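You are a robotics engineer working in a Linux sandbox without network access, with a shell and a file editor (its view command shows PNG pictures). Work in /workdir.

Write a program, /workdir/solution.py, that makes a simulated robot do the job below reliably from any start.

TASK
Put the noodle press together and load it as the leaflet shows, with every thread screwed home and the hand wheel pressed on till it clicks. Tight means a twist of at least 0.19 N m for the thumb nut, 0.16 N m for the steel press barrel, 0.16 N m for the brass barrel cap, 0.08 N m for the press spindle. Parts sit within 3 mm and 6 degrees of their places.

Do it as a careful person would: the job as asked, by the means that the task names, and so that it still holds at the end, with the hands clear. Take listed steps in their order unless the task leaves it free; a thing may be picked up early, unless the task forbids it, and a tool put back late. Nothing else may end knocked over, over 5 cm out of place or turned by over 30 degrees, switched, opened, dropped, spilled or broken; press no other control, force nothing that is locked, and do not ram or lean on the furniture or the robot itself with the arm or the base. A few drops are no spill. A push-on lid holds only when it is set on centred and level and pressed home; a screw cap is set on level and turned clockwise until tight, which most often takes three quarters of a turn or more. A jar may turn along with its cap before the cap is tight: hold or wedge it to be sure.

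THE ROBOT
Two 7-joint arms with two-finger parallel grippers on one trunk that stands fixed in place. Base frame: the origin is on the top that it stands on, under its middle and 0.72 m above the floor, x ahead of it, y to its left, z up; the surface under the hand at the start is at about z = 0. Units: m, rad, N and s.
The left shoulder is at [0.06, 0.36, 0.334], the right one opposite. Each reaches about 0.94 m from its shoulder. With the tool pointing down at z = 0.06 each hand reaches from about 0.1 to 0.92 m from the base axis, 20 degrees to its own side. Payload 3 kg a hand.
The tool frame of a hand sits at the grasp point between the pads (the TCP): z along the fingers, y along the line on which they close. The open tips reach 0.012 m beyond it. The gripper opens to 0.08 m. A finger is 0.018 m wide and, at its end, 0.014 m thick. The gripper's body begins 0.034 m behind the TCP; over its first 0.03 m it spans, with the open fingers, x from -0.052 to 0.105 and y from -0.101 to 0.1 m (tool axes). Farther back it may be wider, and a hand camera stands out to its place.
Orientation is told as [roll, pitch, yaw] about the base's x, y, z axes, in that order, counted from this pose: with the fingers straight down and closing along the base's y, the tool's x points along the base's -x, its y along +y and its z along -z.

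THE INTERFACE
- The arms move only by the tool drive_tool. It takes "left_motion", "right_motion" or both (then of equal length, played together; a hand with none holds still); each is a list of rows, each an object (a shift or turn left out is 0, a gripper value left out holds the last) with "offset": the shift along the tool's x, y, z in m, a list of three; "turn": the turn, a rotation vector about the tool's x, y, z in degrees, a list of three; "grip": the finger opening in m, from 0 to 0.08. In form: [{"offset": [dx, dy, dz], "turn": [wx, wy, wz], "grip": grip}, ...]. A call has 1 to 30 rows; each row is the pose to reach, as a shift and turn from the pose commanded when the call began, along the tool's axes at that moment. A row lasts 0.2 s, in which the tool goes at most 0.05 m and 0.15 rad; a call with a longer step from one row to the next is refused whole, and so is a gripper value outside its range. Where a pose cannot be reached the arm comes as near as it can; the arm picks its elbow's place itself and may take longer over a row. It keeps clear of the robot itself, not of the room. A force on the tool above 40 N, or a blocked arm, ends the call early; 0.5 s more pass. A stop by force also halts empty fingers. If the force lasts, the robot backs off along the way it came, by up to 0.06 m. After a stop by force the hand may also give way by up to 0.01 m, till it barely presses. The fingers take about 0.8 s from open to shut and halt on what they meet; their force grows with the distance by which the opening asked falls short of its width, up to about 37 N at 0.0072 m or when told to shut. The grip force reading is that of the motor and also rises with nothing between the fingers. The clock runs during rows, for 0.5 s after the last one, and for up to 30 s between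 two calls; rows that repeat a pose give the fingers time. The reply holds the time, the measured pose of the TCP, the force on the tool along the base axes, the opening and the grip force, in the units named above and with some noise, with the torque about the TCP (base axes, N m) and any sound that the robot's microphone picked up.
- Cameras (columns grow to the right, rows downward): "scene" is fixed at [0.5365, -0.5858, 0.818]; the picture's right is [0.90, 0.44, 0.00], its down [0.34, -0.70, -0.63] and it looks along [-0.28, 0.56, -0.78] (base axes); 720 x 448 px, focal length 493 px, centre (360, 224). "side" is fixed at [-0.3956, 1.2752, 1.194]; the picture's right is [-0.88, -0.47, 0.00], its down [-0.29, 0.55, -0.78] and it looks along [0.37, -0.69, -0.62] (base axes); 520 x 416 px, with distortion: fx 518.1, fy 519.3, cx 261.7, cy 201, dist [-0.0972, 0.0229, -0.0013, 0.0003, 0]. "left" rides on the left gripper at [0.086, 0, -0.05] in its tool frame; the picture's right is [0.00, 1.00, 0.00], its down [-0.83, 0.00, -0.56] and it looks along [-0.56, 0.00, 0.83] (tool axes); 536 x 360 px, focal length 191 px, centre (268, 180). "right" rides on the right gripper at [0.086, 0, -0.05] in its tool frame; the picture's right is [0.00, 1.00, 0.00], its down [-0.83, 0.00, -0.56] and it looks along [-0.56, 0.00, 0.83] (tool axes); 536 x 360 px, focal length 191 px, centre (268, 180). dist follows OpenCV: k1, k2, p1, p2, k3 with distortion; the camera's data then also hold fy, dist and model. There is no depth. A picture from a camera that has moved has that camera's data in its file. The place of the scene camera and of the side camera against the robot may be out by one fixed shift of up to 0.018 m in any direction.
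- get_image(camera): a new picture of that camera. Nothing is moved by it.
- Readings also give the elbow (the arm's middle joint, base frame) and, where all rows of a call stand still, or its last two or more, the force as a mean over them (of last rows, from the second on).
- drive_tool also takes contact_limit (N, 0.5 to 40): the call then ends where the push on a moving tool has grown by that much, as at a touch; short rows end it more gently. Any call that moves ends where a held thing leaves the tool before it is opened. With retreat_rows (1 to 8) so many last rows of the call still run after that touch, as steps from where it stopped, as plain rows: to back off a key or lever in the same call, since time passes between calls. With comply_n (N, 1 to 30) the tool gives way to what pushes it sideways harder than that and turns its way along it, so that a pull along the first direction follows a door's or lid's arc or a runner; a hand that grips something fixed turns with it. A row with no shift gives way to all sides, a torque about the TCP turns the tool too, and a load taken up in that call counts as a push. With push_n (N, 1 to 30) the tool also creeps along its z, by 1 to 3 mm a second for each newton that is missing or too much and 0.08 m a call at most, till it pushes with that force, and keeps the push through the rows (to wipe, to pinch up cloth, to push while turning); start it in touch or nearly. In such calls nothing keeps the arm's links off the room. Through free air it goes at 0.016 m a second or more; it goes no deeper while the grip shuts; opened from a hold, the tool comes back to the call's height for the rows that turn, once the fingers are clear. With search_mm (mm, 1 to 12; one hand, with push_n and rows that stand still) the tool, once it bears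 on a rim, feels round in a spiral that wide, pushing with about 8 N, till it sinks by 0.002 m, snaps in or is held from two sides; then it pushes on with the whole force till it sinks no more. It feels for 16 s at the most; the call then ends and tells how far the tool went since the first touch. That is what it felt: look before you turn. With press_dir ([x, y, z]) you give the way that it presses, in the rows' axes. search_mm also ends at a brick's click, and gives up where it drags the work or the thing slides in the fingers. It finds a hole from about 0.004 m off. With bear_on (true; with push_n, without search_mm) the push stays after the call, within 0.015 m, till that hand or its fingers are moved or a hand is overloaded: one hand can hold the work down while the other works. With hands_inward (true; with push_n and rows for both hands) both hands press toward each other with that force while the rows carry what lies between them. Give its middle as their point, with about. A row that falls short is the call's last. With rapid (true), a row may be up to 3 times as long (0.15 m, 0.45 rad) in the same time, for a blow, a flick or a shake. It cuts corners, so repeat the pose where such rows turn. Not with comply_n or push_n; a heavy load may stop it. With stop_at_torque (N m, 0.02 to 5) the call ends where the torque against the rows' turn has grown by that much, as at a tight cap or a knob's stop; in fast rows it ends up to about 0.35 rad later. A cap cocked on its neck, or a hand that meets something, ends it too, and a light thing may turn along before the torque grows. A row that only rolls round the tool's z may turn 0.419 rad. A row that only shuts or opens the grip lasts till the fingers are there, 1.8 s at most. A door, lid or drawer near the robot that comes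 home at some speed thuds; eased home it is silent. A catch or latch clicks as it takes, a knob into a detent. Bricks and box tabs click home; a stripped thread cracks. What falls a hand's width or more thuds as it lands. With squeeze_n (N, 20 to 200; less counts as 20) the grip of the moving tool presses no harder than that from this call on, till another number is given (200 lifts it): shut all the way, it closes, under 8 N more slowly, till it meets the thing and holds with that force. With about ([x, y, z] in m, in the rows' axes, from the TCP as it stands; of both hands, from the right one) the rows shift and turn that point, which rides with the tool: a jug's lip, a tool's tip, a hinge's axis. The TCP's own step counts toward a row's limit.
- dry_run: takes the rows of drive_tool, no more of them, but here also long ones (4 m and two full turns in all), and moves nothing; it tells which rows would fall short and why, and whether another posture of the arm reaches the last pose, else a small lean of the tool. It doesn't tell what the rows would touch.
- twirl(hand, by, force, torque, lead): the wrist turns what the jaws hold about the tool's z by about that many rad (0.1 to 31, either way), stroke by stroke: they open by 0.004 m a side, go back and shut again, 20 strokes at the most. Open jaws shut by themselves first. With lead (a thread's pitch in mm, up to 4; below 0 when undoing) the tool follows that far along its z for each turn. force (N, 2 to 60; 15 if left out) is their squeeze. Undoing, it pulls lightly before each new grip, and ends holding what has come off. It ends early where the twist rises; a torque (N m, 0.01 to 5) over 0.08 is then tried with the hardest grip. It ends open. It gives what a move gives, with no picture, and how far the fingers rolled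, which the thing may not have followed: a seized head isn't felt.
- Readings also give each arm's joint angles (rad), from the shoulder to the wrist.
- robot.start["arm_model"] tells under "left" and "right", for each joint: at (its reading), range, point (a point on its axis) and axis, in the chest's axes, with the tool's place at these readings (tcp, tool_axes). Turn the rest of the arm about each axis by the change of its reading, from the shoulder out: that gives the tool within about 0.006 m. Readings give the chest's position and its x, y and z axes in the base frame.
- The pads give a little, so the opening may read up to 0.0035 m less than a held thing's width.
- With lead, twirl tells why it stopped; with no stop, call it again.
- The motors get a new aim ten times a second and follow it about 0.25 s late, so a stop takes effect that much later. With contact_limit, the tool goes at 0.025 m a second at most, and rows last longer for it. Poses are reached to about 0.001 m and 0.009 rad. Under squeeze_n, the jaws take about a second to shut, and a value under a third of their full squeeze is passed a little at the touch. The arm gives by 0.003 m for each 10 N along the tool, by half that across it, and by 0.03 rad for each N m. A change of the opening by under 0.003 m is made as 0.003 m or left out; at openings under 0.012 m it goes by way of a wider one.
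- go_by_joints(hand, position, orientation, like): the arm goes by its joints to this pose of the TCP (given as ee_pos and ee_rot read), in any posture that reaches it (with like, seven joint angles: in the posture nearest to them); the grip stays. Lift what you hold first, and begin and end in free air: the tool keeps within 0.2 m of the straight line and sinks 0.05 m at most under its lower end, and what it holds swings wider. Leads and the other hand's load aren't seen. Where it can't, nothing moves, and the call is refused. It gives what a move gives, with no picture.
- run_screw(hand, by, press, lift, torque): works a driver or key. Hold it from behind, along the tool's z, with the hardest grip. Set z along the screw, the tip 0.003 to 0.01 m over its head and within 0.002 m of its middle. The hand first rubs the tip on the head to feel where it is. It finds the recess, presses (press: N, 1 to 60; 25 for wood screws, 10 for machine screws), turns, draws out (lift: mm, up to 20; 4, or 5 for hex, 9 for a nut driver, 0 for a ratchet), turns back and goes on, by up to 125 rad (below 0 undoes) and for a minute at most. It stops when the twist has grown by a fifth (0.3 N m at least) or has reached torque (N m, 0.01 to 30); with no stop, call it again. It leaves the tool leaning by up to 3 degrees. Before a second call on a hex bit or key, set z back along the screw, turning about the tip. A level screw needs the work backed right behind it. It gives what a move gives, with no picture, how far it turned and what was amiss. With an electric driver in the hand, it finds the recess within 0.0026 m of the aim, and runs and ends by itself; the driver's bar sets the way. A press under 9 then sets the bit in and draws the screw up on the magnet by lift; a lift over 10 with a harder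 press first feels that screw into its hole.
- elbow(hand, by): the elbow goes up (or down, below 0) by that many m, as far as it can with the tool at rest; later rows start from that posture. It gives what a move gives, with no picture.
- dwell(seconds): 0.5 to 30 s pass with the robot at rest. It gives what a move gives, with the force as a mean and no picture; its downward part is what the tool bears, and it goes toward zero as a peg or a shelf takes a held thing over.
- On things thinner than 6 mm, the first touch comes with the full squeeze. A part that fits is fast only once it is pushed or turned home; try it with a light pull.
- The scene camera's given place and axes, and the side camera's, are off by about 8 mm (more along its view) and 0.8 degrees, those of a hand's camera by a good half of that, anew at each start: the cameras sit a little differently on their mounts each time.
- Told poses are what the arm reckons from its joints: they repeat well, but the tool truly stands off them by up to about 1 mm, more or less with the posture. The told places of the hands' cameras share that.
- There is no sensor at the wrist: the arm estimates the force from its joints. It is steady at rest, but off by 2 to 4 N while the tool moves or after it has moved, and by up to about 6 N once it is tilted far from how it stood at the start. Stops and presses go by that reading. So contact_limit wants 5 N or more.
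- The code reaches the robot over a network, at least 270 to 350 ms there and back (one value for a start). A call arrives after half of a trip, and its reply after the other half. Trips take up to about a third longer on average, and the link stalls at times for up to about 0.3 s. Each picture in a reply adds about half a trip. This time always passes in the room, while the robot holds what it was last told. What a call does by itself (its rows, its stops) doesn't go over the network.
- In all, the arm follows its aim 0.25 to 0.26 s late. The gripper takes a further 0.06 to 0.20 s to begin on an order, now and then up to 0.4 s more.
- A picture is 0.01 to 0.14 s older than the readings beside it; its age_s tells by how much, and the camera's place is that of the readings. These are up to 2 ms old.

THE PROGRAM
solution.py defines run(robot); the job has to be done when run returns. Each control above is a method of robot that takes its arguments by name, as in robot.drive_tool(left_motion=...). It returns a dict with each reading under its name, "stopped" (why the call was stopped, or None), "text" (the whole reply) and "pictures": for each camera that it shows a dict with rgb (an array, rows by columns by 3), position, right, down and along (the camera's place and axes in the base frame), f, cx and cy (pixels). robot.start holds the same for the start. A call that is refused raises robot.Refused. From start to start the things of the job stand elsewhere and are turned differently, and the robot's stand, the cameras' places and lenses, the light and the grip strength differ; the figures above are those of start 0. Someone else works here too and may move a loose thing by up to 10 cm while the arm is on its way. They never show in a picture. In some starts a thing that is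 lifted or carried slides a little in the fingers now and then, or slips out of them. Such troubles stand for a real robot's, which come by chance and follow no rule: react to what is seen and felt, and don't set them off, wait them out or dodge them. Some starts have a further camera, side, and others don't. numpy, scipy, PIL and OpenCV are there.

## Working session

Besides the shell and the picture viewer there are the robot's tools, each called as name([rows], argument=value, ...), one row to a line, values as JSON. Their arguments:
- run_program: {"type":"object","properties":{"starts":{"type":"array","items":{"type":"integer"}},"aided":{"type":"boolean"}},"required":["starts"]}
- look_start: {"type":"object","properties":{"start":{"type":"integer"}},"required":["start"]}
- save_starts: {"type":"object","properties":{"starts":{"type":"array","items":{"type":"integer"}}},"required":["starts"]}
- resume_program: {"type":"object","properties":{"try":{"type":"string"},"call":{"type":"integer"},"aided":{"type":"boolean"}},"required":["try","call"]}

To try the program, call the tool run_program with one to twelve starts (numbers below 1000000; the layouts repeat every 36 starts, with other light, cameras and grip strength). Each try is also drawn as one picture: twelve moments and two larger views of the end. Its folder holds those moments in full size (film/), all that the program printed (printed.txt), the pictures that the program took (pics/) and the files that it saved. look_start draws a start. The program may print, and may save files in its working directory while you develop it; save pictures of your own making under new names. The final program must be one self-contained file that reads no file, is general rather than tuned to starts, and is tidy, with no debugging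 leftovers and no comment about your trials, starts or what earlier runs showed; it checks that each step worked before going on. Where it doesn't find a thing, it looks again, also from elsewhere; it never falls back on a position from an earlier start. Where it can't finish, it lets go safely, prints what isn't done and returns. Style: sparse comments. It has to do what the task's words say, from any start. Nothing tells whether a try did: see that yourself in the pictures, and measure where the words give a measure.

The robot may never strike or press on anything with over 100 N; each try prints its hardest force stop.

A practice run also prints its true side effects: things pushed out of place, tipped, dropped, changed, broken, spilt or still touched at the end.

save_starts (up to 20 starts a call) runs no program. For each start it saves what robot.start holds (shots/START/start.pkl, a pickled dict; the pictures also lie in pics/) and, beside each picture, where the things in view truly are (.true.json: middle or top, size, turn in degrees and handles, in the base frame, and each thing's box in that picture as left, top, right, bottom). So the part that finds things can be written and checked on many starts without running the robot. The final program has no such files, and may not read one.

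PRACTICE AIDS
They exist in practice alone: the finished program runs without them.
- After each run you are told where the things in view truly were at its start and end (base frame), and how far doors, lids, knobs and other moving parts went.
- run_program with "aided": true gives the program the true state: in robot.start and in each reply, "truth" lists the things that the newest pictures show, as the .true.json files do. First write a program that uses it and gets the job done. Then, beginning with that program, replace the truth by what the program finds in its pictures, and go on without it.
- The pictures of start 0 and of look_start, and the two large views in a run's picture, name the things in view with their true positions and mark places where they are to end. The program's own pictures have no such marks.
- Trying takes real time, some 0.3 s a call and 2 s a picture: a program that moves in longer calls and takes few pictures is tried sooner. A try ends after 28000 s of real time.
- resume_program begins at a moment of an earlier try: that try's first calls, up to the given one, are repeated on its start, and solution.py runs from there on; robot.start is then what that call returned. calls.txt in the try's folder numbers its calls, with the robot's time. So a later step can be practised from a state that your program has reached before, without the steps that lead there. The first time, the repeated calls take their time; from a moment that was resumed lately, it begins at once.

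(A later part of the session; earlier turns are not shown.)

```bash
cd /workdir; ls; wc -l dev/*.py; cat dev/kin.py dev/motion.py
```

```text
dev
pics
runs
shots
solution.py
start0
tmp
   170 dev/find.py
   524 dev/job.py
    81 dev/kin.py
   269 dev/motion.py
    29 dev/shapes.py
   337 dev/vision.py
    43 dev/x1.py
    50 dev/x2.py
   120 dev/x3.py
    12 dev/x3run.py
    21 dev/x4run.py
   131 dev/x5.py
    37 dev/x5run.py
    29 dev/x6run.py
    15 dev/x7run.py
  1868 total
from collections import namedtuple
from itertools import combinations, islice

import cv2
import numpy as np
from scipy.spatial.transform import Rotation

UP = np.array([0.0, 0.0, 1.0])
DOWN = np.diag([-1.0, 1.0, -1.0])
MIRROR = np.diag([1.0, -1.0, 1.0])
UPPER, FORE, CRANK, WRIST, HAND = 0.316, 0.384, 0.0825, 0.088, 0.207
POLE = np.linspace([-0.015, 0.0, 0.06], [-0.17, 0.0, 0.86], 20)
FOOT = np.array([[0, 0, -0.29, 0.078], [0, 0, -0.21, 0.066], [0, 0, -0.14, 0.06], [0, 0, -0.07, 0.06],
                 *([x, y, -0.315, 0.055] for x in (-0.04, -0.1) for y in (-0.042, 0.042))])
PARKED = np.array([-0.85, -0.25, 0, 2.45, 0, 0.94, -0.8])
RESTS = np.array([[-0.25, 0, 2.36, 0, 1.03], [-0.25, 0, 2.0, 0, 1.39]])


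def turn(axis, angle):
    """Rotation matrices about x (0), y (1) or z (2) for an array of angles."""
    angle = np.asarray(angle, float)
    out = np.zeros(angle.shape + (3, 3))
    i, j = (axis + 1) % 3, (axis + 2) % 3
    out[..., axis, axis] = 1
    out[..., i, i] = out[..., j, j] = np.cos(angle)
    out[..., j, i] = np.sin(angle)
    out[..., i, j] = -np.sin(angle)
    return out


class Chain:
    def __init__(self, side, start):
        model = start['arm_model'][side]
        self.flip = MIRROR if side == 'left' else np.eye(3)
        self.shoulder = np.array(start['chest position']) + model['point'][0]
        self.low, self.high = np.array(model['range']).T

    def frames(self, q):
        q = np.atleast_2d(q)
        upper = turn(2, q[:, 0]) @ turn(1, q[:, 1]) @ turn(2, q[:, 2])
        elbow = upper @ [CRANK, 0, UPPER]
        fore = upper @ turn(1, q[:, 3])
        wrist = elbow + fore @ [-CRANK, 0, FORE]
        roll = fore @ turn(2, q[:, 4])
        head = roll @ turn(1, q[:, 5])
        tool = head @ turn(2, q[:, 6])
        tcp = wrist + head @ [-WRIST, 0, HAND]
        return upper, elbow, fore, wrist, roll, head, tool, tcp

    def solve(self, p, R):
        """All postures within the joint ranges that give this pose, for a sweep of the last joint."""
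        p, R = self.flip @ (p - self.shoulder), self.flip @ R @ self.flip
        q7 = np.arange(self.low[6], self.high[6], 0.05)
        head = R @ turn(2, -q7)
        wrist = p - head @ [-WRIST, 0, HAND]
        a, b = np.hypot(UPPER, CRANK), np.hypot(FORE, CRANK)
        bend = ((wrist ** 2).sum(1) - a * a - b * b) / (2 * a * b)
        q4 = np.arctan2(CRANK, UPPER) + np.arctan2(CRANK, FORE) + np.arccos(np.clip(bend, -1, 1))
        v = turn(1, -q4) @ [CRANK, 0, UPPER] + [-CRANK, 0, FORE]
        seen = np.einsum('nji,nj->ni', head, wrist)
        sine = -seen[:, 1] / v[:, 0]
        ok = (abs(bend) < 1) & (abs(sine) < 1)
        head, q4, q7, v, seen, sine = (x[ok] for x in (head, q4, q7, v, seen, sine))
        q5 = np.arcsin(sine)
        q6 = wrap(np.arctan2(v[:, 0] * np.cos(q5), v[:, 2]) - np.arctan2(seen[:, 0], seen[:, 2]) - 1.3) + 1.3
        u = head @ turn(1, -q6) @ turn(2, -q5) @ turn(1, -q4)
        out = []
        for s in (1, -1):
            q1 = np.arctan2(s * u[:, 1, 2], s * u[:, 0, 2])
            q3 = np.arctan2(s * u[:, 2, 1], -s * u[:, 2, 0])
            out.append(np.stack([q1, s * np.arccos(np.clip(u[:, 2, 2], -1, 1)), q3, q4, q5, q6, q7], 1))
        out = np.concatenate(out)
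        return out[((out > self.low) & (out < self.high)).all(1)]


def wrap(angle):
    return (angle + np.pi) % (2 * np.pi) - np.pi


def down(yaw):
    return turn(2, yaw) @ DOWN


def unit(v):
    return np.asarray(v, float) / np.linalg.norm(v)


def lean(direction, angle):
    """The rotation that tips the vertical toward a level direction."""
    return Rotation.from_rotvec(angle * unit(np.cross(UP, direction))).as_matrix()


def angle_between(A, B):
    return np.arccos(np.clip(((A * B).sum((-1, -2)) - 1) / 2, -1, 1))


def block(*planes):
    """A convex block as ten planes (normal, distance)."""
    return np.resize(np.array(planes, float), (10, 4))


def prism(points, yaw=0.0, *cuts):
    """An upright eight-sided block round some points."""
    a = yaw + np.arange(8) * np.pi / 4
    normals = np.vstack([np.c_[np.cos(a), np.sin(a), 0 * a], UP])
    return block(*np.c_[normals, (np.asarray(points) @ normals.T).max(0)], *cuts)


def clearance(blocks, centres, radii):
    """The least gap between convex blocks and each set of balls, up to 0.06."""
    gap, blocks = np.full(centres.shape[:-2], 0.06), np.reshape(blocks, (-1, 10, 4))
    low, high = centres.reshape(-1, 3).min(0), centres.reshape(-1, 3).max(0)
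    least = (blocks[..., :3] @ (high + low) - abs(blocks[..., :3]) @ (high - low)) / 2 - blocks[..., 3]
    for planes in blocks[least.max(1) < 0.06 + np.max(radii)]:
        distance = (centres @ planes[:, :3].T - planes[:, 3]).max(-1) - radii
        gap = np.minimum(gap, distance.min(-1))
    return gap


def ball_gap(centres, radii, others, other_radii):
    apart = np.linalg.norm(centres[..., :, None, :] - others[..., None, :, :], axis=-1)
    return (apart - radii[:, None] - other_radii).min((-1, -2))


def hand_balls(opening):
    """Balls (x, y, z, radius) that cover the hand, in the tool's axes."""
    balls = [(x, y, -0.048, 0.014) for x in (-0.008, 0.008) for y in np.linspace(-0.088, 0.088, 11)]
    balls += [(0, y, -0.072, 0.032) for y in np.linspace(-0.072, 0.072, 7)]
    balls += [(0, y, -0.125, 0.045) for y in (-0.045, 0, 0.045)] + [(0, 0, -0.17, 0.05)]
    balls += [(0.088, 0, -0.054, 0.024), (0.06, 0, -0.07, 0.016), (-0.032, 0, -0.054, 0.02)]
    for s in (-1, 1):
        balls += [(x, s * (opening / 2 + y), z, r) for x in (-0.004, 0.004)
                  for y, z, r in ((0.007, 0.005, 0.007), (0.008, -0.005, 0.008), (0.014, -0.022, 0.012))]
    return np.array(balls)


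def hand_gap(p, R, blocks, balls):
    return clearance(blocks, p[..., None, :] + balls[:, :3] @ R.swapaxes(-1, -2), balls[:, 3])


def picture_axes(picture):
    return Rotation.from_matrix(np.stack([picture[k] for k in ('right', 'down', 'along')], 1)).as_matrix()


def mounting(shots):
    """From (picture, p, R): the camera's place and axes on the tool, and the shift and skew of the pose readings."""
    axes, places = np.array([picture_axes(x[0]) for x in shots]), np.array([x[0]['position'] - x[1] for x in shots])
    R, skew = np.array([x[2] for x in shots]), np.eye(3)
    for _ in range(12):
        mount = Rotation.from_matrix((skew @ R).swapaxes(1, 2) @ axes).mean().as_matrix()
        skew = Rotation.from_matrix(axes @ (R @ mount).swapaxes(1, 2)).mean().as_matrix()
    slopes = np.vstack([np.c_[skew @ x, np.eye(3)] for x in R] + [np.diag([0, 0, 0, 0.1, 0.1, 1])[3:]])
    solved = np.linalg.lstsq(slopes, np.r_[places.ravel(), 0, 0, 0], rcond=None)[0]
    return (solved[:3], mount), solved[3:], skew


def straight(p0, R0, p1, R1, speed=0.22):
    """The poses, one to a row, along a straight line."""
    twist = Rotation.from_matrix(R0.T @ R1).as_rotvec()
    count = int(max(np.linalg.norm(p1 - p0) / (0.2 * speed), np.linalg.norm(twist) / 0.13)) + 1
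    return [(p0 + (p1 - p0) * f, R0 @ Rotation.from_rotvec(twist * f).as_matrix()) for f in np.arange(1, count + 1) / count]


class Setback(Exception):
    pass


class Arm(Chain):
    def __init__(self, bot, side):
        super().__init__(side, bot.robot.start)
        self.bot, self.side = bot, side
        self.outward = 1 if side == 'left' else -1
        self.shift, self.skew, self.mount, self.lens = np.zeros(3), np.eye(3), None, Lens()
        self.held, self.hold, self.load, self.failures = None, None, np.zeros((0, 4)), 0

    def reading(self, name):
        return np.array(self.bot.last[f'{self.side}_{name}'])

    p = property(lambda self: self.reading('ee_pos') + self.shift)
    R = property(lambda self: self.skew @ Rotation.from_euler('xyz', self.reading('ee_rot')).as_matrix() @ DOWN)
    q = property(lambda self: self.reading('joint angles'))
    force = property(lambda self: self.reading('wrist_force'))
    opening = property(lambda self: float(self.reading('opening')))
    twin = property(lambda self: next(arm for arm in self.bot.arms if arm is not self))

    def poses(self, Q):
        tool, tcp = self.frames(Q)[6:]
        return tcp @ self.flip + self.shoulder, self.flip @ tool @ self.flip

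    def balls(self, Q):
        """Balls that cover the arm: 12 for its foot and upper arm, 5 for its forearm, 4 for its wrist, 6 for its hand."""
        Q = np.atleast_2d(Q)
        upper, elbow, fore, wrist, roll, head, tool, tcp = self.frames(Q)
        across, bend = 0.07 * turn(2, Q[:, 0])[:, :, 1], elbow - CRANK * fore[:, :, 0]
        crown = wrist - WRIST * head[:, :, 0]
        parts = [(0 * elbow + foot[:3], foot[3]) for foot in FOOT]
        parts += [(across, 0.06), (-across, 0.06), (0.11 * upper[:, :, 2], 0.06), (0.22 * upper[:, :, 2], 0.06)]
        parts += [(elbow, 0.1)] + [(bend + (wrist - bend) * f, 0.062) for f in (0.25, 0.45, 0.65, 0.85)]
        parts += [(wrist, 0.058), (wrist - 0.07 * self.outward * roll[:, :, 1], 0.055),
                  (crown - 0.035 * head[:, :, 2], 0.05), (crown + 0.03 * head[:, :, 2], 0.05)]
        parts += [(tcp + tool @ np.array(at), r) for at, r in (
            ((0, -0.07, -0.07), 0.036), ((0, 0, -0.09), 0.045), ((0, 0.07, -0.07), 0.036),
            ((0.088, 0, -0.054), 0.024), ((0, -0.04, -0.005), 0.018), ((0, 0.04, -0.005), 0.018))]
        centres, radii = zip(*parts)
        return np.stack(centres, 1) @ self.flip + self.shoulder, np.array(radii)

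    def gaps(self, Q, blocks, twin_q):
        """The least gap to the robot's own body, and that of the arm's links to the room."""
        centres, radii = self.balls(Q)
        own = ball_gap(centres[:, 17:], radii[17:], centres[:, :12], radii[:12])
        others, other_radii = self.twin.balls(twin_q)
        others, other_radii = np.vstack([others[0], POLE]), np.r_[other_radii + 0.028, np.full(len(POLE), 0.04)]
        own = np.minimum(own, ball_gap(centres[:, 10:], radii[10:], others, other_radii))
        return own, clearance(blocks, centres[:, 13:21], radii[13:21])

    def strain(self, Q, blocks):
        """A cost for each posture: low in the middle of the joints' ranges and away from everything."""
        margin = np.minimum(Q - self.low, self.high - Q)
        own, room = self.gaps(Q, blocks, PARKED)
        cost = 2 * (np.clip(1 - margin / [0.3, 0.3, 0.3, 0.2, 0.3, 0.3, 0.5], 0, 1) ** 2).sum(1)
        cost += abs(Q[:, 2]) + 0.6 * abs(Q[:, 4]) + 0.5 * np.clip(abs(Q[:, 0]) - 1.8, 0, 9) + 3 * np.clip(0.9 - Q[:, 3], 0, 9)
        cost += 4 * np.clip(1 - own / 0.05, 0, 9) ** 2 + 4 * np.clip(1 - room / 0.04, 0, 9) ** 2
        return np.where((own > 0.005) & (room > 0.005) & (margin.min(1) > 0.02), cost, np.inf)

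    def posture(self, poses, blocks):
        """The best posture for the first pose from which the following ones are reached smoothly, and its cost."""
        later = None
        for p, R in reversed(poses):
            Q = self.solve(p, R)
            Q = Q[(abs(Q[:, 2]) < 1.3) & (abs(Q[:, 4]) < 1.45)]
            cost = self.strain(Q, blocks) if len(Q) else np.zeros(0)
            if later is not None and len(Q):
                step = np.linalg.norm(Q[:, None] - later[0], axis=-1)
                cost = (np.maximum(cost[:, None], later[1]) + np.where(step > 1.2, np.inf, 0.5 * step)).min(1)
            later = Q[cost < np.inf], cost[cost < np.inf]
            if not len(later[0]):
                return None, np.inf
        return later[0][later[1].argmin()], later[1].min()

    def rows(self, poses):
        p0, R0, twist, rows = self.p, self.R, np.zeros(3), []
        for p, R in poses:
            short = Rotation.from_matrix(R0.T @ R).as_rotvec()
            long = short * (1 - 2 * np.pi / max(np.linalg.norm(short), 1e-9))
            twist = min(short, long, key=lambda way: np.linalg.norm(way - twist))
            rows.append({'offset': list(R0.T @ (p - p0)), 'turn': list(np.degrees(twist))})
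        return rows

    def reaches(self, poses):
        picked = [poses[i] for i in np.unique(np.linspace(0, len(poses) - 1, 30).round().astype(int))]
        try:
            return 'every row is in reach' in self.bot.ask('dry_run', **{self.side + '_motion': self.rows(picked)})
        except self.bot.robot.Refused:
            return False

    def play(self, rows, **options):
        stopped = self.bot.call('drive_tool', **{self.side + '_motion': rows}, **options)['stopped']
        if stopped and self.held and 'contact' not in stopped and 'force' not in stopped:
            raise Setback(f'the {self.side} hand stopped: {stopped}')
        return stopped

    def drive(self, poses, grip=None, **options):
        """Plays poses as rows; tells whether the tool got to the last."""
        while poses:
            rows, (p, R), poses = self.rows(poses[:20]), poses[:20][-1], poses[20:]
            if grip is not None:
                rows = [dict(row, grip=float(grip)) for row in rows]
            if self.play(rows, **options) or np.linalg.norm(self.p - p) > 0.005 or angle_between(self.R, R) > 0.02 + 0.03 * (not poses):
                return False
        return True

    def line(self, p=None, R=None, speed=0.22, rest=0, **options):
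        poses = straight(self.p, self.R, self.p if p is None else p, self.R if R is None else R, speed)
        return self.drive(poses + poses[-1:] * rest, **options)

    def move(self, *pose, **options):
        if not self.line(*pose, **options):
            raise Setback(f'the {self.side} hand did not get where it was sent')

    def roll(self, angle):
        count = int(abs(angle) / 0.35) + 1
        if self.play([{'turn': [0, 0, np.degrees(angle) * min(i + 1, count) / count]} for i in range(count + 1)]):
            raise Setback(f'the {self.side} hand could not roll')

    def carry(self, part, *hold):
        """Notes what the hand holds, with its place and axes in the tool's."""
        self.held, self.hold, self.load = part, hold, np.zeros((0, 4))
        if part:
            points = Thing(part.name, *hold).cloud()
            self.load = np.insert(points[::len(points) // 40 + 1], 3, 0.001, axis=1)

    def grip(self, opening, **options):
        self.play([{'grip': float(np.clip(opening, 0, 0.08))}], **options)

    def swing(self, q0, q1, start):
        """The tool's poses, one to a row, while the joints go evenly from q0 to q1."""
        p, R = self.poses(np.linspace(q0, q1, 200))
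        fade = np.linspace(1, 0, 200)[:, None]
        p = p + (start[0] - p[0]) * fade
        R = Rotation.from_rotvec(Rotation.from_matrix(start[1] @ R[0].T).as_rotvec() * fade).as_matrix() @ R
        way = np.cumsum(np.maximum(np.linalg.norm(np.diff(p, axis=0), axis=1) / 0.04, angle_between(R[1:], R[:-1]) / 0.11))
        picked = np.searchsorted(way, np.linspace(0, way[-1], int(way[-1]) + 2)[1:] - 1e-9) + 1
        return [(p[i], R[i]) for i in picked]

    def sweep_gap(self, q0, q1, blocks):
        Q = np.linspace(q0, q1, int(abs(q1 - q0).max() / 0.05) + 4)
        own, room = self.gaps(Q, blocks, self.twin.q)
        hand = hand_gap(*self.poses(Q), blocks, np.vstack([hand_balls(self.opening), self.load]))
        return min(hand.min(), room.min(), own.min() + 0.005)

    def lifted(self, q, heights):
        """The postures that follow from q as the tool rises; None where it cannot."""
        p, R = (x[0] for x in self.poses(q))
        out = [q]
        for height in heights[1:]:
            Q = self.solve(p + height * UP, R) if q is not None else ()
            Q = Q[abs(Q - q).max(1) < 0.8] if len(Q) else Q
            cost = np.linalg.norm(Q - q, axis=1) + 0.3 * self.strain(Q, []) if len(Q) else np.array([np.inf])
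            q = Q[cost.argmin()] if cost.min() < np.inf else None
            out.append(q)
        return out

    def routes(self, goal, blocks):
        """Ways to a posture, each as legs of poses: rise, swing (by way of a rest posture if need be), sink."""
        heights = (0, 0.025, 0.05, 0.08, 0.11, 0.15, 0.2, 0.25)
        starts, ends = ([(h, q) for h, q in zip(heights, self.lifted(x, heights)) if q is not None] for x in (self.q, goal))
        pairs = sorted(((a, b) for a in starts for b in ends), key=lambda pair: pair[0][0] ** 1.3 + pair[1][0] ** 1.3)
        ways = [next(((a, [], b) for a, b in pairs if self.sweep_gap(a[1], b[1], blocks) > 0.02), None)]
        for k in range(len(RESTS) + 1):
            if ways[-1]:
                (rise, q), vias, (sink, end) = ways[-1]
                legs = [straight(self.p, self.R, self.p + rise * UP, self.R)] if rise else []
                for stop in vias + [end]:
                    legs.append(self.swing(q, stop, legs[-1][-1] if legs else (self.p, self.R)))
                    q = stop
                yield legs + [straight(*legs[-1][-1], legs[-1][-1][0] - sink * UP, legs[-1][-1][1])] * bool(sink)
            if k < len(RESTS):
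                vias = [np.r_[np.clip(x[0], -1.0, 1.0), RESTS[k], x[6]] for x in (self.q, goal)]
                a = next((a for a in starts if self.sweep_gap(a[1], vias[0], blocks) > 0.012), None)
                b = next((b for b in ends if self.sweep_gap(vias[1], b[1], blocks) > 0.012), None)
                ways.append(a and b and self.sweep_gap(*vias, blocks) > 0.012 and (a, vias, b))

    def travel(self, goal, blocks, then=(), grip=None):
        """Goes to a posture's pose, if the poses that are to follow are in reach as well."""
        for legs in self.routes(goal, blocks):
            if self.reaches(sum(legs, []) + list(then)):
                if not all(self.drive(leg, grip=grip if leg is legs[-1] else None) for leg in legs):
                    raise Setback(f'the {self.side} arm was held up on its way')
                return True
        return False
```

```bash
cd /workdir; cat dev/vision.py dev/shapes.py
```

```text
class Lathe:
    """A turned solid from its outline of (radius, height) in mm; a single pair is only a drawn circle."""

    def __init__(self, *outline, at=(0, 0), smooth=()):
        self.outline, self.at = np.array(outline, float) / 1000, np.r_[at, 0] / 1000
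        radius, height = self.outline.T
        self.low = self.at + [-radius.max(), -radius.max(), height.min()]
        self.high = self.at + [radius.max(), radius.max(), height.max()]
        self.section = np.zeros((int(np.ptp(height) / 2e-4) + 3, int(radius.max() / 2e-4) + 3), np.uint8)
        cv2.fillPoly(self.section, [np.round((self.outline - [0, height.min()]) / 2e-4 + [0, 1]).astype(np.int32)], 1)
        self.section = cv2.erode(self.section, np.ones((3, 3), np.uint8)) > 0
        points, tangents = [], []
        for i, (r, z) in enumerate(self.outline):
            if r > 0 and i not in smooth:
                a = np.linspace(0, 2 * np.pi, 4 * int(3 + r / 0.0019), endpoint=False)
                points.append(np.c_[r * np.cos(a), r * np.sin(a), 0 * a + z] + self.at)
                tangents.append(np.c_[-np.sin(a), np.cos(a), 0 * a])
        self.creases = np.vstack(points), np.vstack(tangents)
        a = np.arange(16) * np.pi / 8
        self.skin = self.at + np.array([[r * np.cos(b), r * np.sin(b), z] for b in a
                                        for r, z in (self.outline + np.roll(self.outline, 1, 0)) / 2])

    def inside(self, points):
        row = np.round((points[..., 2] - self.low[2]) / 2e-4 + 1).astype(int)
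        column = np.round(np.hypot(points[..., 0] - self.at[0], points[..., 1] - self.at[1]) / 2e-4).astype(int)
        return self.section[row.clip(0, len(self.section) - 1), column.clip(0, self.section.shape[1] - 1)]

    def edges(self, eye):
        out, eye = [self.creases], eye - self.at
        for (r0, z0), (r1, z1) in zip(self.outline, self.outline[1:]):
            if z1 - z0 > 0.0025 and r0 > 0:
                cosine = (r0 + (r1 - r0) / (z1 - z0) * (eye[2] - z0)) / max(np.hypot(eye[0], eye[1]), 1e-6)
                for a in np.arctan2(eye[1], eye[0]) + np.arccos(cosine) * np.array([-1, 1]) if abs(cosine) < 1 else ():
                    out.append(stroke(self.at + [r0 * np.cos(a), r0 * np.sin(a), z0],
                                      self.at + [r1 * np.cos(a), r1 * np.sin(a), z1]))
        return [np.vstack(x) for x in zip(*out)]


class Block:
    """A box in mm from its half widths and heights, with a square hole of some half width from above."""

    def __init__(self, half, bottom, top, at=(0, 0), hole=0.0):
        self.at, self.hole = np.r_[at, 0] / 1000, hole / 1000
        self.low = self.at + np.r_[-half[0], -half[1], bottom] / 1000
        self.high = self.at + np.r_[half[0], half[1], top] / 1000
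        lines = []
        for size in [half] + [(hole, hole)] * bool(hole):
            corners = np.array([[1, 1, 0], [-1, 1, 0], [-1, -1, 0], [1, -1, 0]]) * np.r_[size, 0] / 1000 + self.at
            for a, b in zip(corners, np.roll(corners, 1, 0)):
                lines.append(stroke(a + self.high[2] * UP, b + self.high[2] * UP))
                if size is half:
                    lines.append(stroke(a + self.low[2] * UP, b + self.low[2] * UP))
                    lines.append(stroke(a + self.low[2] * UP, a + self.high[2] * UP))
        self.creases = [np.vstack(x) for x in zip(*lines)]
        self.skin = 0.8 * self.creases[0][::4] * [1, 1, 0] + 0.2 * self.at + self.high[2] * UP

    def inside(self, points):
        within = ((points > self.low + 2e-4) & (points < self.high - 2e-4)).all(-1)
        return within & (abs(points - self.at)[..., :2].max(-1) > self.hole + 2e-4) if self.hole else within

    def edges(self, eye):
        return self.creases


class Ramp:
    """A sheet in mm that rises along x from its front edge."""

    def __init__(self, half, depth, top):
        self.low, self.high = np.array([0, -half, 0]) / 1000, np.array([depth, half, top]) / 1000
        corners = np.array([[0, -half, 0], [0, half, 0], [depth, half, top], [depth, -half, top]]) / 1000
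        self.creases = [np.vstack(x) for x in zip(*map(stroke, corners, np.roll(corners, 1, 0)))]
        self.skin = 0.98 * self.creases[0][::8] + 0.02 * corners.mean(0)

    def inside(self, points):
        return points[..., 2] < points[..., 0] * self.high[2] / self.high[0] - 5e-4

    def edges(self, eye):
        return self.creases


def stroke(a, b):
    count = int(np.linalg.norm(b - a) / 0.00243) + 1
    return a + (b - a) * (np.arange(count)[:, None] + 0.5) / count, np.tile(unit(b - a), (count, 1))


class Thing:
    """A shape at a pose; `free` holds the shifts and turns that a fit may give it, each as large as is likely."""

    def __init__(self, name, p, R=np.eye(3), shape=None):
        self.name, self.shape = name, shape or SHAPES[name]
        self.p, self.R = np.array(p, float), np.array(R, float)
        self.free = ON_TABLE if name in ANGULAR or abs(self.R[2, 2]) < 0.99 else ON_TABLE[:2]

    yaw = property(lambda self: np.arctan2(self.R[1, 0], self.R[0, 0]))
    axis = property(lambda self: self.R[:, 2])
    middle = property(lambda self: self.at((self.shape[0].low + self.shape[0].high) / 2))

    def at(self, local):
        return self.p + np.asarray(local, float) @ self.R.T

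    def cloud(self):
        return self.at(np.vstack([solid.creases[0] for solid in self.shape]))

    def blocks(self):
        if self.name == 'leaflet':
            slope = unit(self.R @ np.cross(self.shape[0].high * [1, 0, 1], [0, 1, 0]))
            return [prism(self.cloud(), self.yaw, np.r_[slope, slope @ self.p])]
        return [prism(self.at(solid.creases[0]), self.yaw) for solid in self.shape]

    def covers(self, other):
        return np.linalg.norm(self.middle - other.middle) < 0.3 and clearance(self.blocks(), other.middle[None], 0) < 0.002

    def moved(self, twist):
        self.p = self.p + twist[:3]
        self.R = Rotation.from_rotvec(twist[3:]).as_matrix() @ self.R

    def hides(self, points, eye):
        points, eye = (points - self.p) @ self.R, (eye - self.p) @ self.R
        length = np.linalg.norm(eye - points, axis=1)
        rays = (eye - points) / length[:, None] + 1e-12
        hidden = np.zeros(len(points), bool)
        for solid in self.shape:
            a, b = (solid.low - points) / rays, (solid.high - points) / rays
            enter, leave = np.minimum(a, b).max(1).clip(3e-4), np.minimum(np.maximum(a, b).min(1), length)
            hit = np.flatnonzero((leave > enter) & ~hidden)
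            steps = np.linspace(enter[hit], leave[hit], 40, axis=1)
            hidden[hit] = solid.inside(points[hit, None] + steps[..., None] * rays[hit, None]).any(1)
        return hidden

    def visible(self, eye, others=(), framed=None):
        edges = [solid.edges((eye - self.p) @ self.R) for solid in self.shape]
        points, tangents = (np.vstack(x) for x in zip(*edges))
        points, tangents = self.at(points), tangents @ self.R.T
        keep = framed(points) if framed else np.ones(len(points), bool)
        for thing in (self, *others):
            keep[keep] = ~thing.hides(points[keep], eye)
        return points[keep], tangents[keep]

    def colours(self, view, others=()):
        """The logarithms of the colours that a view shows on the thing, against those of the table."""
        points = self.at(np.vstack([solid.skin for solid in self.shape]))
        points = points[view.shows(points)]
        for thing in (self, *view.fingers, *others):
            points = points[~thing.hides(points, view.eye)]
        pixels = np.round(view.project(points)).astype(int)
        return np.log((view.rgb[pixels[:, 1], pixels[:, 0]] + 10.0) / (view.lens.grey + 10))

    def outline(self, view, others=()):
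        """Points on the edges that a view can see, with the edges' normals in the picture."""
        points, tangents = self.visible(view.eye, (*view.fingers, *others), view.shows)
        along = view.project(points + 1e-4 * tangents) - view.project(points)
        length = np.linalg.norm(along, axis=1)
        keep = length > 0.3e-4 * view.f / np.linalg.norm(points - view.eye, axis=1)
        return points[keep], (along[:, ::-1] * [-1, 1])[keep] / length[keep, None]


class Lens:
    """How a camera truly sits against its told place: a shift and a turn along the picture's axes."""

    def __init__(self):
        self.error, self.grey, self.tuned = np.zeros(6), np.ones(3), False


class View:
    def __init__(self, picture, lens, mount=None, opening=0.08):
        self.rgb, self.lens = picture['rgb'], lens
        self.f, self.centre = picture['f'], np.array([picture['cx'], picture['cy']]) - 0.5
        self.told = np.array(picture['position'])
        self.told_axes = picture_axes(picture)
        self.fingers = ()
        if mount is not None:
            self.R = self.told_axes @ mount[1].T
            self.p = self.told - self.R @ mount[0]
            self.fingers = (Thing('fingers', self.p, self.R, finger_shape(opening * 1000)),)
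        self.soft = cv2.GaussianBlur(np.sqrt(self.rgb.astype(np.float32) + 12), (0, 0), 0.7)
        gx, gy = (cv2.Sobel(self.soft, cv2.CV_32F, *order, scale=1 / 8) for order in ((1, 0), (0, 1)))
        power = (gx * gx + gy * gy).sum(2)
        self.noise = max(float(np.sqrt(np.percentile(power, 30))), 0.015)
        scale = cv2.dilate(power, np.ones((3, 3), np.uint8)) + (3 * self.noise + 0.03) ** 2
        grain = np.dstack([(gx * gx - gy * gy).sum(2) / scale, 2 * (gx * gy).sum(2) / scale])
        self.grain = cv2.GaussianBlur(grain, (0, 0), 0.5)

    eye = property(lambda self: self.told + self.told_axes @ self.lens.error[:3])
    axes = property(lambda self: self.told_axes @ Rotation.from_rotvec(self.lens.error[3:]).as_matrix())

    def project(self, points):
        local = (points - self.eye) @ self.axes
        return self.centre + self.f * local[..., :2] / local[..., 2:].clip(1e-3)

    def shows(self, points, border=4):
        pixels = self.project(points)
        return ((pixels > border) & (pixels < np.array(self.rgb.shape[1::-1]) - 1 - border)).all(-1)

    def rays(self, pixels):
        rays = np.concatenate([(pixels - self.centre) / self.f, np.ones_like(pixels[..., :1])], -1) @ self.axes.T
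        return rays / np.linalg.norm(rays, axis=-1, keepdims=True)

    def sharpness(self, z):
        """For each pixel, how finely it shows a level plane; 0 on the fingers and at the picture's rim."""
        rows, columns = self.rgb.shape[:2]
        rays = self.rays(np.dstack(np.meshgrid(np.arange(3.5, columns, 8), np.arange(3.5, rows, 8))))
        fine = rays[..., 2].clip(None, 0) ** 4 * (0.3 / max(self.eye[2] - z, 0.1)) ** 2 / (rays @ self.axes[:, 2])
        fine = cv2.resize(fine.astype(np.float32), (columns, rows))
        for hand in self.fingers:
            for solid in hand.shape:
                cv2.fillConvexPoly(fine, cv2.convexHull(self.project(hand.at(solid.creases[0])).astype(np.int32)), 0)
        return cv2.erode(fine, np.ones((7, 7), np.uint8), borderValue=0)

    def plain(self):
        """1 where the picture shows bare table: no edges and the table's colour."""
        red, green, blue = cv2.split(np.log(self.soft ** 2 / (self.lens.grey + 12).astype(np.float32)))
        smooth = cv2.blur(cv2.magnitude(*cv2.split(self.grain)), (3, 3)) < 0.3
        return (smooth & (abs(red - green) < 0.12) & (abs(green - blue) < 0.15) & (green > -0.65)).astype(np.float32)

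    def pixel_size(self, point):
        return (point - self.eye) @ self.axes[:, 2] / self.f

    def lens_levers(self, points, lever):
        return -np.c_[lever @ self.told_axes, np.cross(points - self.eye, lever) @ self.axes]

    def offsets(self, points, normals, reach):
        """How far along each normal the picture's nearest clear edge lies, and how clear it is."""
        steps = np.arange(-reach - 1.5, reach + 1.6, 0.5)
        pixels = self.project(points)[:, None] + steps[:, None] * normals[:, None]
        aside = (normals[:, ::-1] * [1, -1])[:, None]
        profile = sum(sample(self.soft, pixels + k * aside) for k in (-0.8, 0, 0.8)) / 3
        slope = np.linalg.norm(profile[:, 2:] - profile[:, :-2], axis=2)
        before, here, after, steps = slope[:, :-2], slope[:, 1:-1], slope[:, 2:], steps[2:-2]
        clear = here ** 2 / (here ** 2 + (3 * self.noise + 0.05) ** 2)
        worth = ((here >= before) & (here > after)) * clear * here ** 0.3 * np.exp(-0.7 * (steps / reach) ** 2)
        rows, best = np.arange(len(points)), worth.argmax(1)
        a, b, c = before[rows, best], here[rows, best], after[rows, best]
        offset = steps[best] + 0.25 * ((a - c) / np.minimum(a - 2 * b + c, -1e-6)).clip(-1, 1)
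        return offset, clear[rows, best] * (worth[rows, best] > 0)


def sample(image, pixels):
    pixels = np.asarray(pixels, np.float32)
    flat = pixels.reshape(len(pixels), -1, 2)
    values = cv2.remap(image, flat, None, cv2.INTER_LINEAR, borderMode=cv2.BORDER_REPLICATE)
    return values.reshape(pixels.shape[:-1] + image.shape[2:])


def finger_shape(opening):
    return [Block((24, 102), -60, -34)] + [
        Block((11, half), low, high, at=(0, s * (opening / 2 + middle))) for s in (-1, 1)
        for half, middle, low, high in ((8, 7, -10, 13.5), (10, 14, -24, -10), (14, 15, -45, -24))]


def pulls(thing, view, others, reach):
    """For each edge point: its pull in pixels, its weight, and how the picture moves along the normal with it."""
    points, normals = thing.outline(view, others)
    if len(points) < 8:
        return None
    offset, weight = view.offsets(points, normals, reach)
    local = (points - view.eye) @ view.axes
    lever = np.c_[normals, -(normals * local[:, :2]).sum(1) / local[:, 2]] * view.f / local[:, 2:]
    return points, offset, weight, lever @ view.axes.T


def adjust(things, views, others=(), reaches=(3, 2, 1.5, 1.5), lenses=()):
    """Draws the things' edges onto those of the pictures, moving the things and the given lenses."""
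    sizes = [len(thing.free) for thing in things] + [6] * len(lenses)
    slots = [slice(end - size, end) for size, end in zip(sizes, np.cumsum(sizes))]
    total = np.zeros(sum(sizes))
    for slot, lens in zip(slots[len(things):], lenses):
        total[slot] = lens.error / LENS_SPREAD
    for reach in reaches:
        rows, wanted, weights = [], [], []
        for view in views:
            for thing, slot in zip(things, slots):
                found = pulls(thing, view, [x for x in others if x is not thing], reach)
                if found is None:
                    continue
                points, offset, weight, lever = found
                row = np.zeros((len(points), len(total)))
                row[:, slot] = np.c_[lever, np.cross(points - thing.p, lever)] @ thing.free.T
                if view.lens in lenses:
                    row[:, slots[len(things) + lenses.index(view.lens)]] = view.lens_levers(points, lever) * LENS_SPREAD
                rows.append(row), wanted.append(offset), weights.append(weight)
        if not rows:
            return
        rows, wanted, weights = np.vstack(rows), np.concatenate(wanted), np.concatenate(weights)
        step = np.zeros(len(total))
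        for _ in range(6):
            weighted = rows.T * weights / (1 + ((rows @ step - wanted) / (0.3 * reach)) ** 2)
            step = np.linalg.solve(weighted @ rows + np.eye(len(total)), weighted @ wanted - total)
        total += step
        for thing, slot in zip(things, slots):
            thing.moved(step[slot] @ thing.free)
        for slot, lens in zip(slots[len(things):], lenses):
            lens.error = total[slot] * LENS_SPREAD


def agreement(thing, views, others=(), shifts=np.zeros((1, 3)), most=400):
    """How well the pictures' edges run along the thing's, for each of some shifts of it: about 0 to 0.8."""
    total, count = np.zeros(len(shifts)), 0
    for view in views:
        points, normals = thing.outline(view, others)
        if len(points) < 8:
            continue
        keep = np.linspace(0, len(points) - 1, min(most, len(points))).astype(int)
        points, (nx, ny) = points[keep], normals[keep].T
        grain = sample(view.grain, view.project(points[:, None] + shifts))
        weight = len(normals) / view.pixel_size(thing.p)
        total += weight * np.einsum('nsk,nk->s', grain, np.c_[nx * nx - ny * ny, 2 * nx * ny]) / len(points)
        count += weight
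    return total / max(count, 1e-9)


def grid(first, second, radius, step):
    a = np.arange(-int(radius / step), int(radius / step) + 1) * step
    u, v = (x.ravel() for x in np.meshgrid(a, a))
    keep = np.hypot(u, v) <= radius
    return u[keep, None] * first + v[keep, None] * second


def search(thing, views, radius, turns=(0.0,), others=()):
    """Slides and turns a thing over the table to where it fits best; gives the agreement there."""
    step = max(1.2 * min(view.pixel_size(thing.p) for view in views), radius / 25)
    shifts = grid(*np.eye(3)[:2], radius, step)
    R, best = thing.R, (-1.0, 0, thing.R)
    for angle in turns:
        thing.R = turn(2, angle) @ R
        score = agreement(thing, views, others, shifts, 120)
        if score.max() > best[0]:
            best = score.max(), shifts[score.argmax()], thing.R
    thing.p, thing.R = thing.p + best[1], best[2]
    adjust([thing], views, others)
    return agreement(thing, views, others)[0]


ON_TABLE = np.array([[0.01, 0, 0, 0, 0, 0], [0, 0.01, 0, 0, 0, 0], [0, 0, 0, 0, 0, 0.2]])
LENS_SPREAD = np.array([0.004, 0.004, 0.005, 0.007, 0.007, 0.007])
ANGULAR = ('base', 'bridge', 'rack', 'leg', 'leaflet')
SPAN = 0.068
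SHAPES = {
    'base': [Block((83, 50.5), 0, 10), Lathe((34.3, 10), (38.2, 10), (38.2, 13.2), (34.3, 13.2)),
             *(Block((11.3, 11.3), 10, 30, at=(x, 0), hole=7.3) for x in (-68, 68))],
    'leaflet': [Ramp(210, 218, 242)],
    'rack': [Block((75, 24), 0, 5), *(Block((13.8, 13.8), 5, 22, at=(x, 0), hole=9.1) for x in (-50, 0, 50))],
    'dish': [Lathe((0, 0), (33, 0), (44, 16), (44, 22), (41, 22), (41, 16.3), (30.6, 4.3), (0, 4.3))],
    'leg': [Block((7, 7), 0, 63), Lathe((0, 63), (4, 63), (4, 85.5), (0, 85.5))],
    'bridge': [Lathe((18, 0), (32, 0), (32, 9), (25.5, 9), (25.5, 19.5), (22.7, 19.5), (22.7, 9), (18, 9)),
               *(Block((27, 13), 0, 9, at=(x, 0)) for x in (-56, 56)), *(Lathe((4.4, 9), at=(x, 0)) for x in (-68, 68))],
    'nut': [Lathe((3.8, 2.5), (13, 2.5), (13, 15), (3.8, 15), smooth=(0,))],
    'die': [Lathe((0, 0), (22, 0), (22, 7.5), (0, 7.5))],
    'ring': [Lathe((18.6, 0), (22, 0), (22, 7.5), (18.6, 7.5))],
    'barrel': [Lathe((18.5, 0), (29, 0), (29, 17.3), (22.6, 17.3), (22.6, 64), (19.9, 64), (18.5, 62.2), smooth=(0,))],
    'dough': [Lathe((0, 0), (16.9, 0), (16.9, 32.5), (0, 32.5))],
    'piston': [Lathe((0, 0), (18, 0), (18, 11.2), (7.9, 11.2), (7.9, 21.8), (0, 21.8))],
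    'cap': [Lathe((6.3, 0), (27, 0), (27, 15.6), (11.9, 15.6), (11.9, 26), (7.1, 26), (6.3, 24.4), smooth=(0,))],
    'spindle': [Lathe((0, 0), (5.7, 0), (5.7, 36.3), (12.1, 36.3), (12.1, 47.8), (3.6, 47.8), (3.6, 59), (0, 59), smooth=(2, 5))],
    'wheel': [Lathe((0, 0), (26.3, 0), (26.3, 14.5), (8.2, 17), (0, 17))],
}
# How well a thing's edges usually show, and its colour against the table: log red/green, green/blue and brightness.
LOOKS = {'base': (0.38, 0, 0.01, 0.05), 'leaflet': (0.45, 0.04, 0.05, 0.17), 'rack': (0.35, 0.22, 0.28, -0.35),
         'dish': (0.5, -0.31, 0.48, -0.31), 'leg': (0.35, 0, 0, 0), 'bridge': (0.45, -0.29, -0.22, -0.35),
         'nut': (0.55, 0.23, 0.69, -0.28), 'die': (0.66, 0.22, 0.69, -0.23), 'ring': (0.57, 0.62, 0.05, -0.35),
         'barrel': (0.4, 0, 0, -0.16), 'dough': (0.44, 0.03, 0.06, 0.45), 'piston': (0.46, 0.24, 0.32, -0.19),
         'cap': (0.53, 0.24, 0.77, -0.36), 'spindle': (0.27, 0, 0, -0.24), 'wheel': (0.5, 0.01, 0.19, -0.67)}
TURNS = {'leaflet': np.radians(np.arange(-10, 11)), 'base': np.arange(60) * np.pi / 60, 'rack': np.arange(60) * np.pi / 60,
         'bridge': np.arange(48) * np.pi / 48}
STANDING = ((0, 0),)
```

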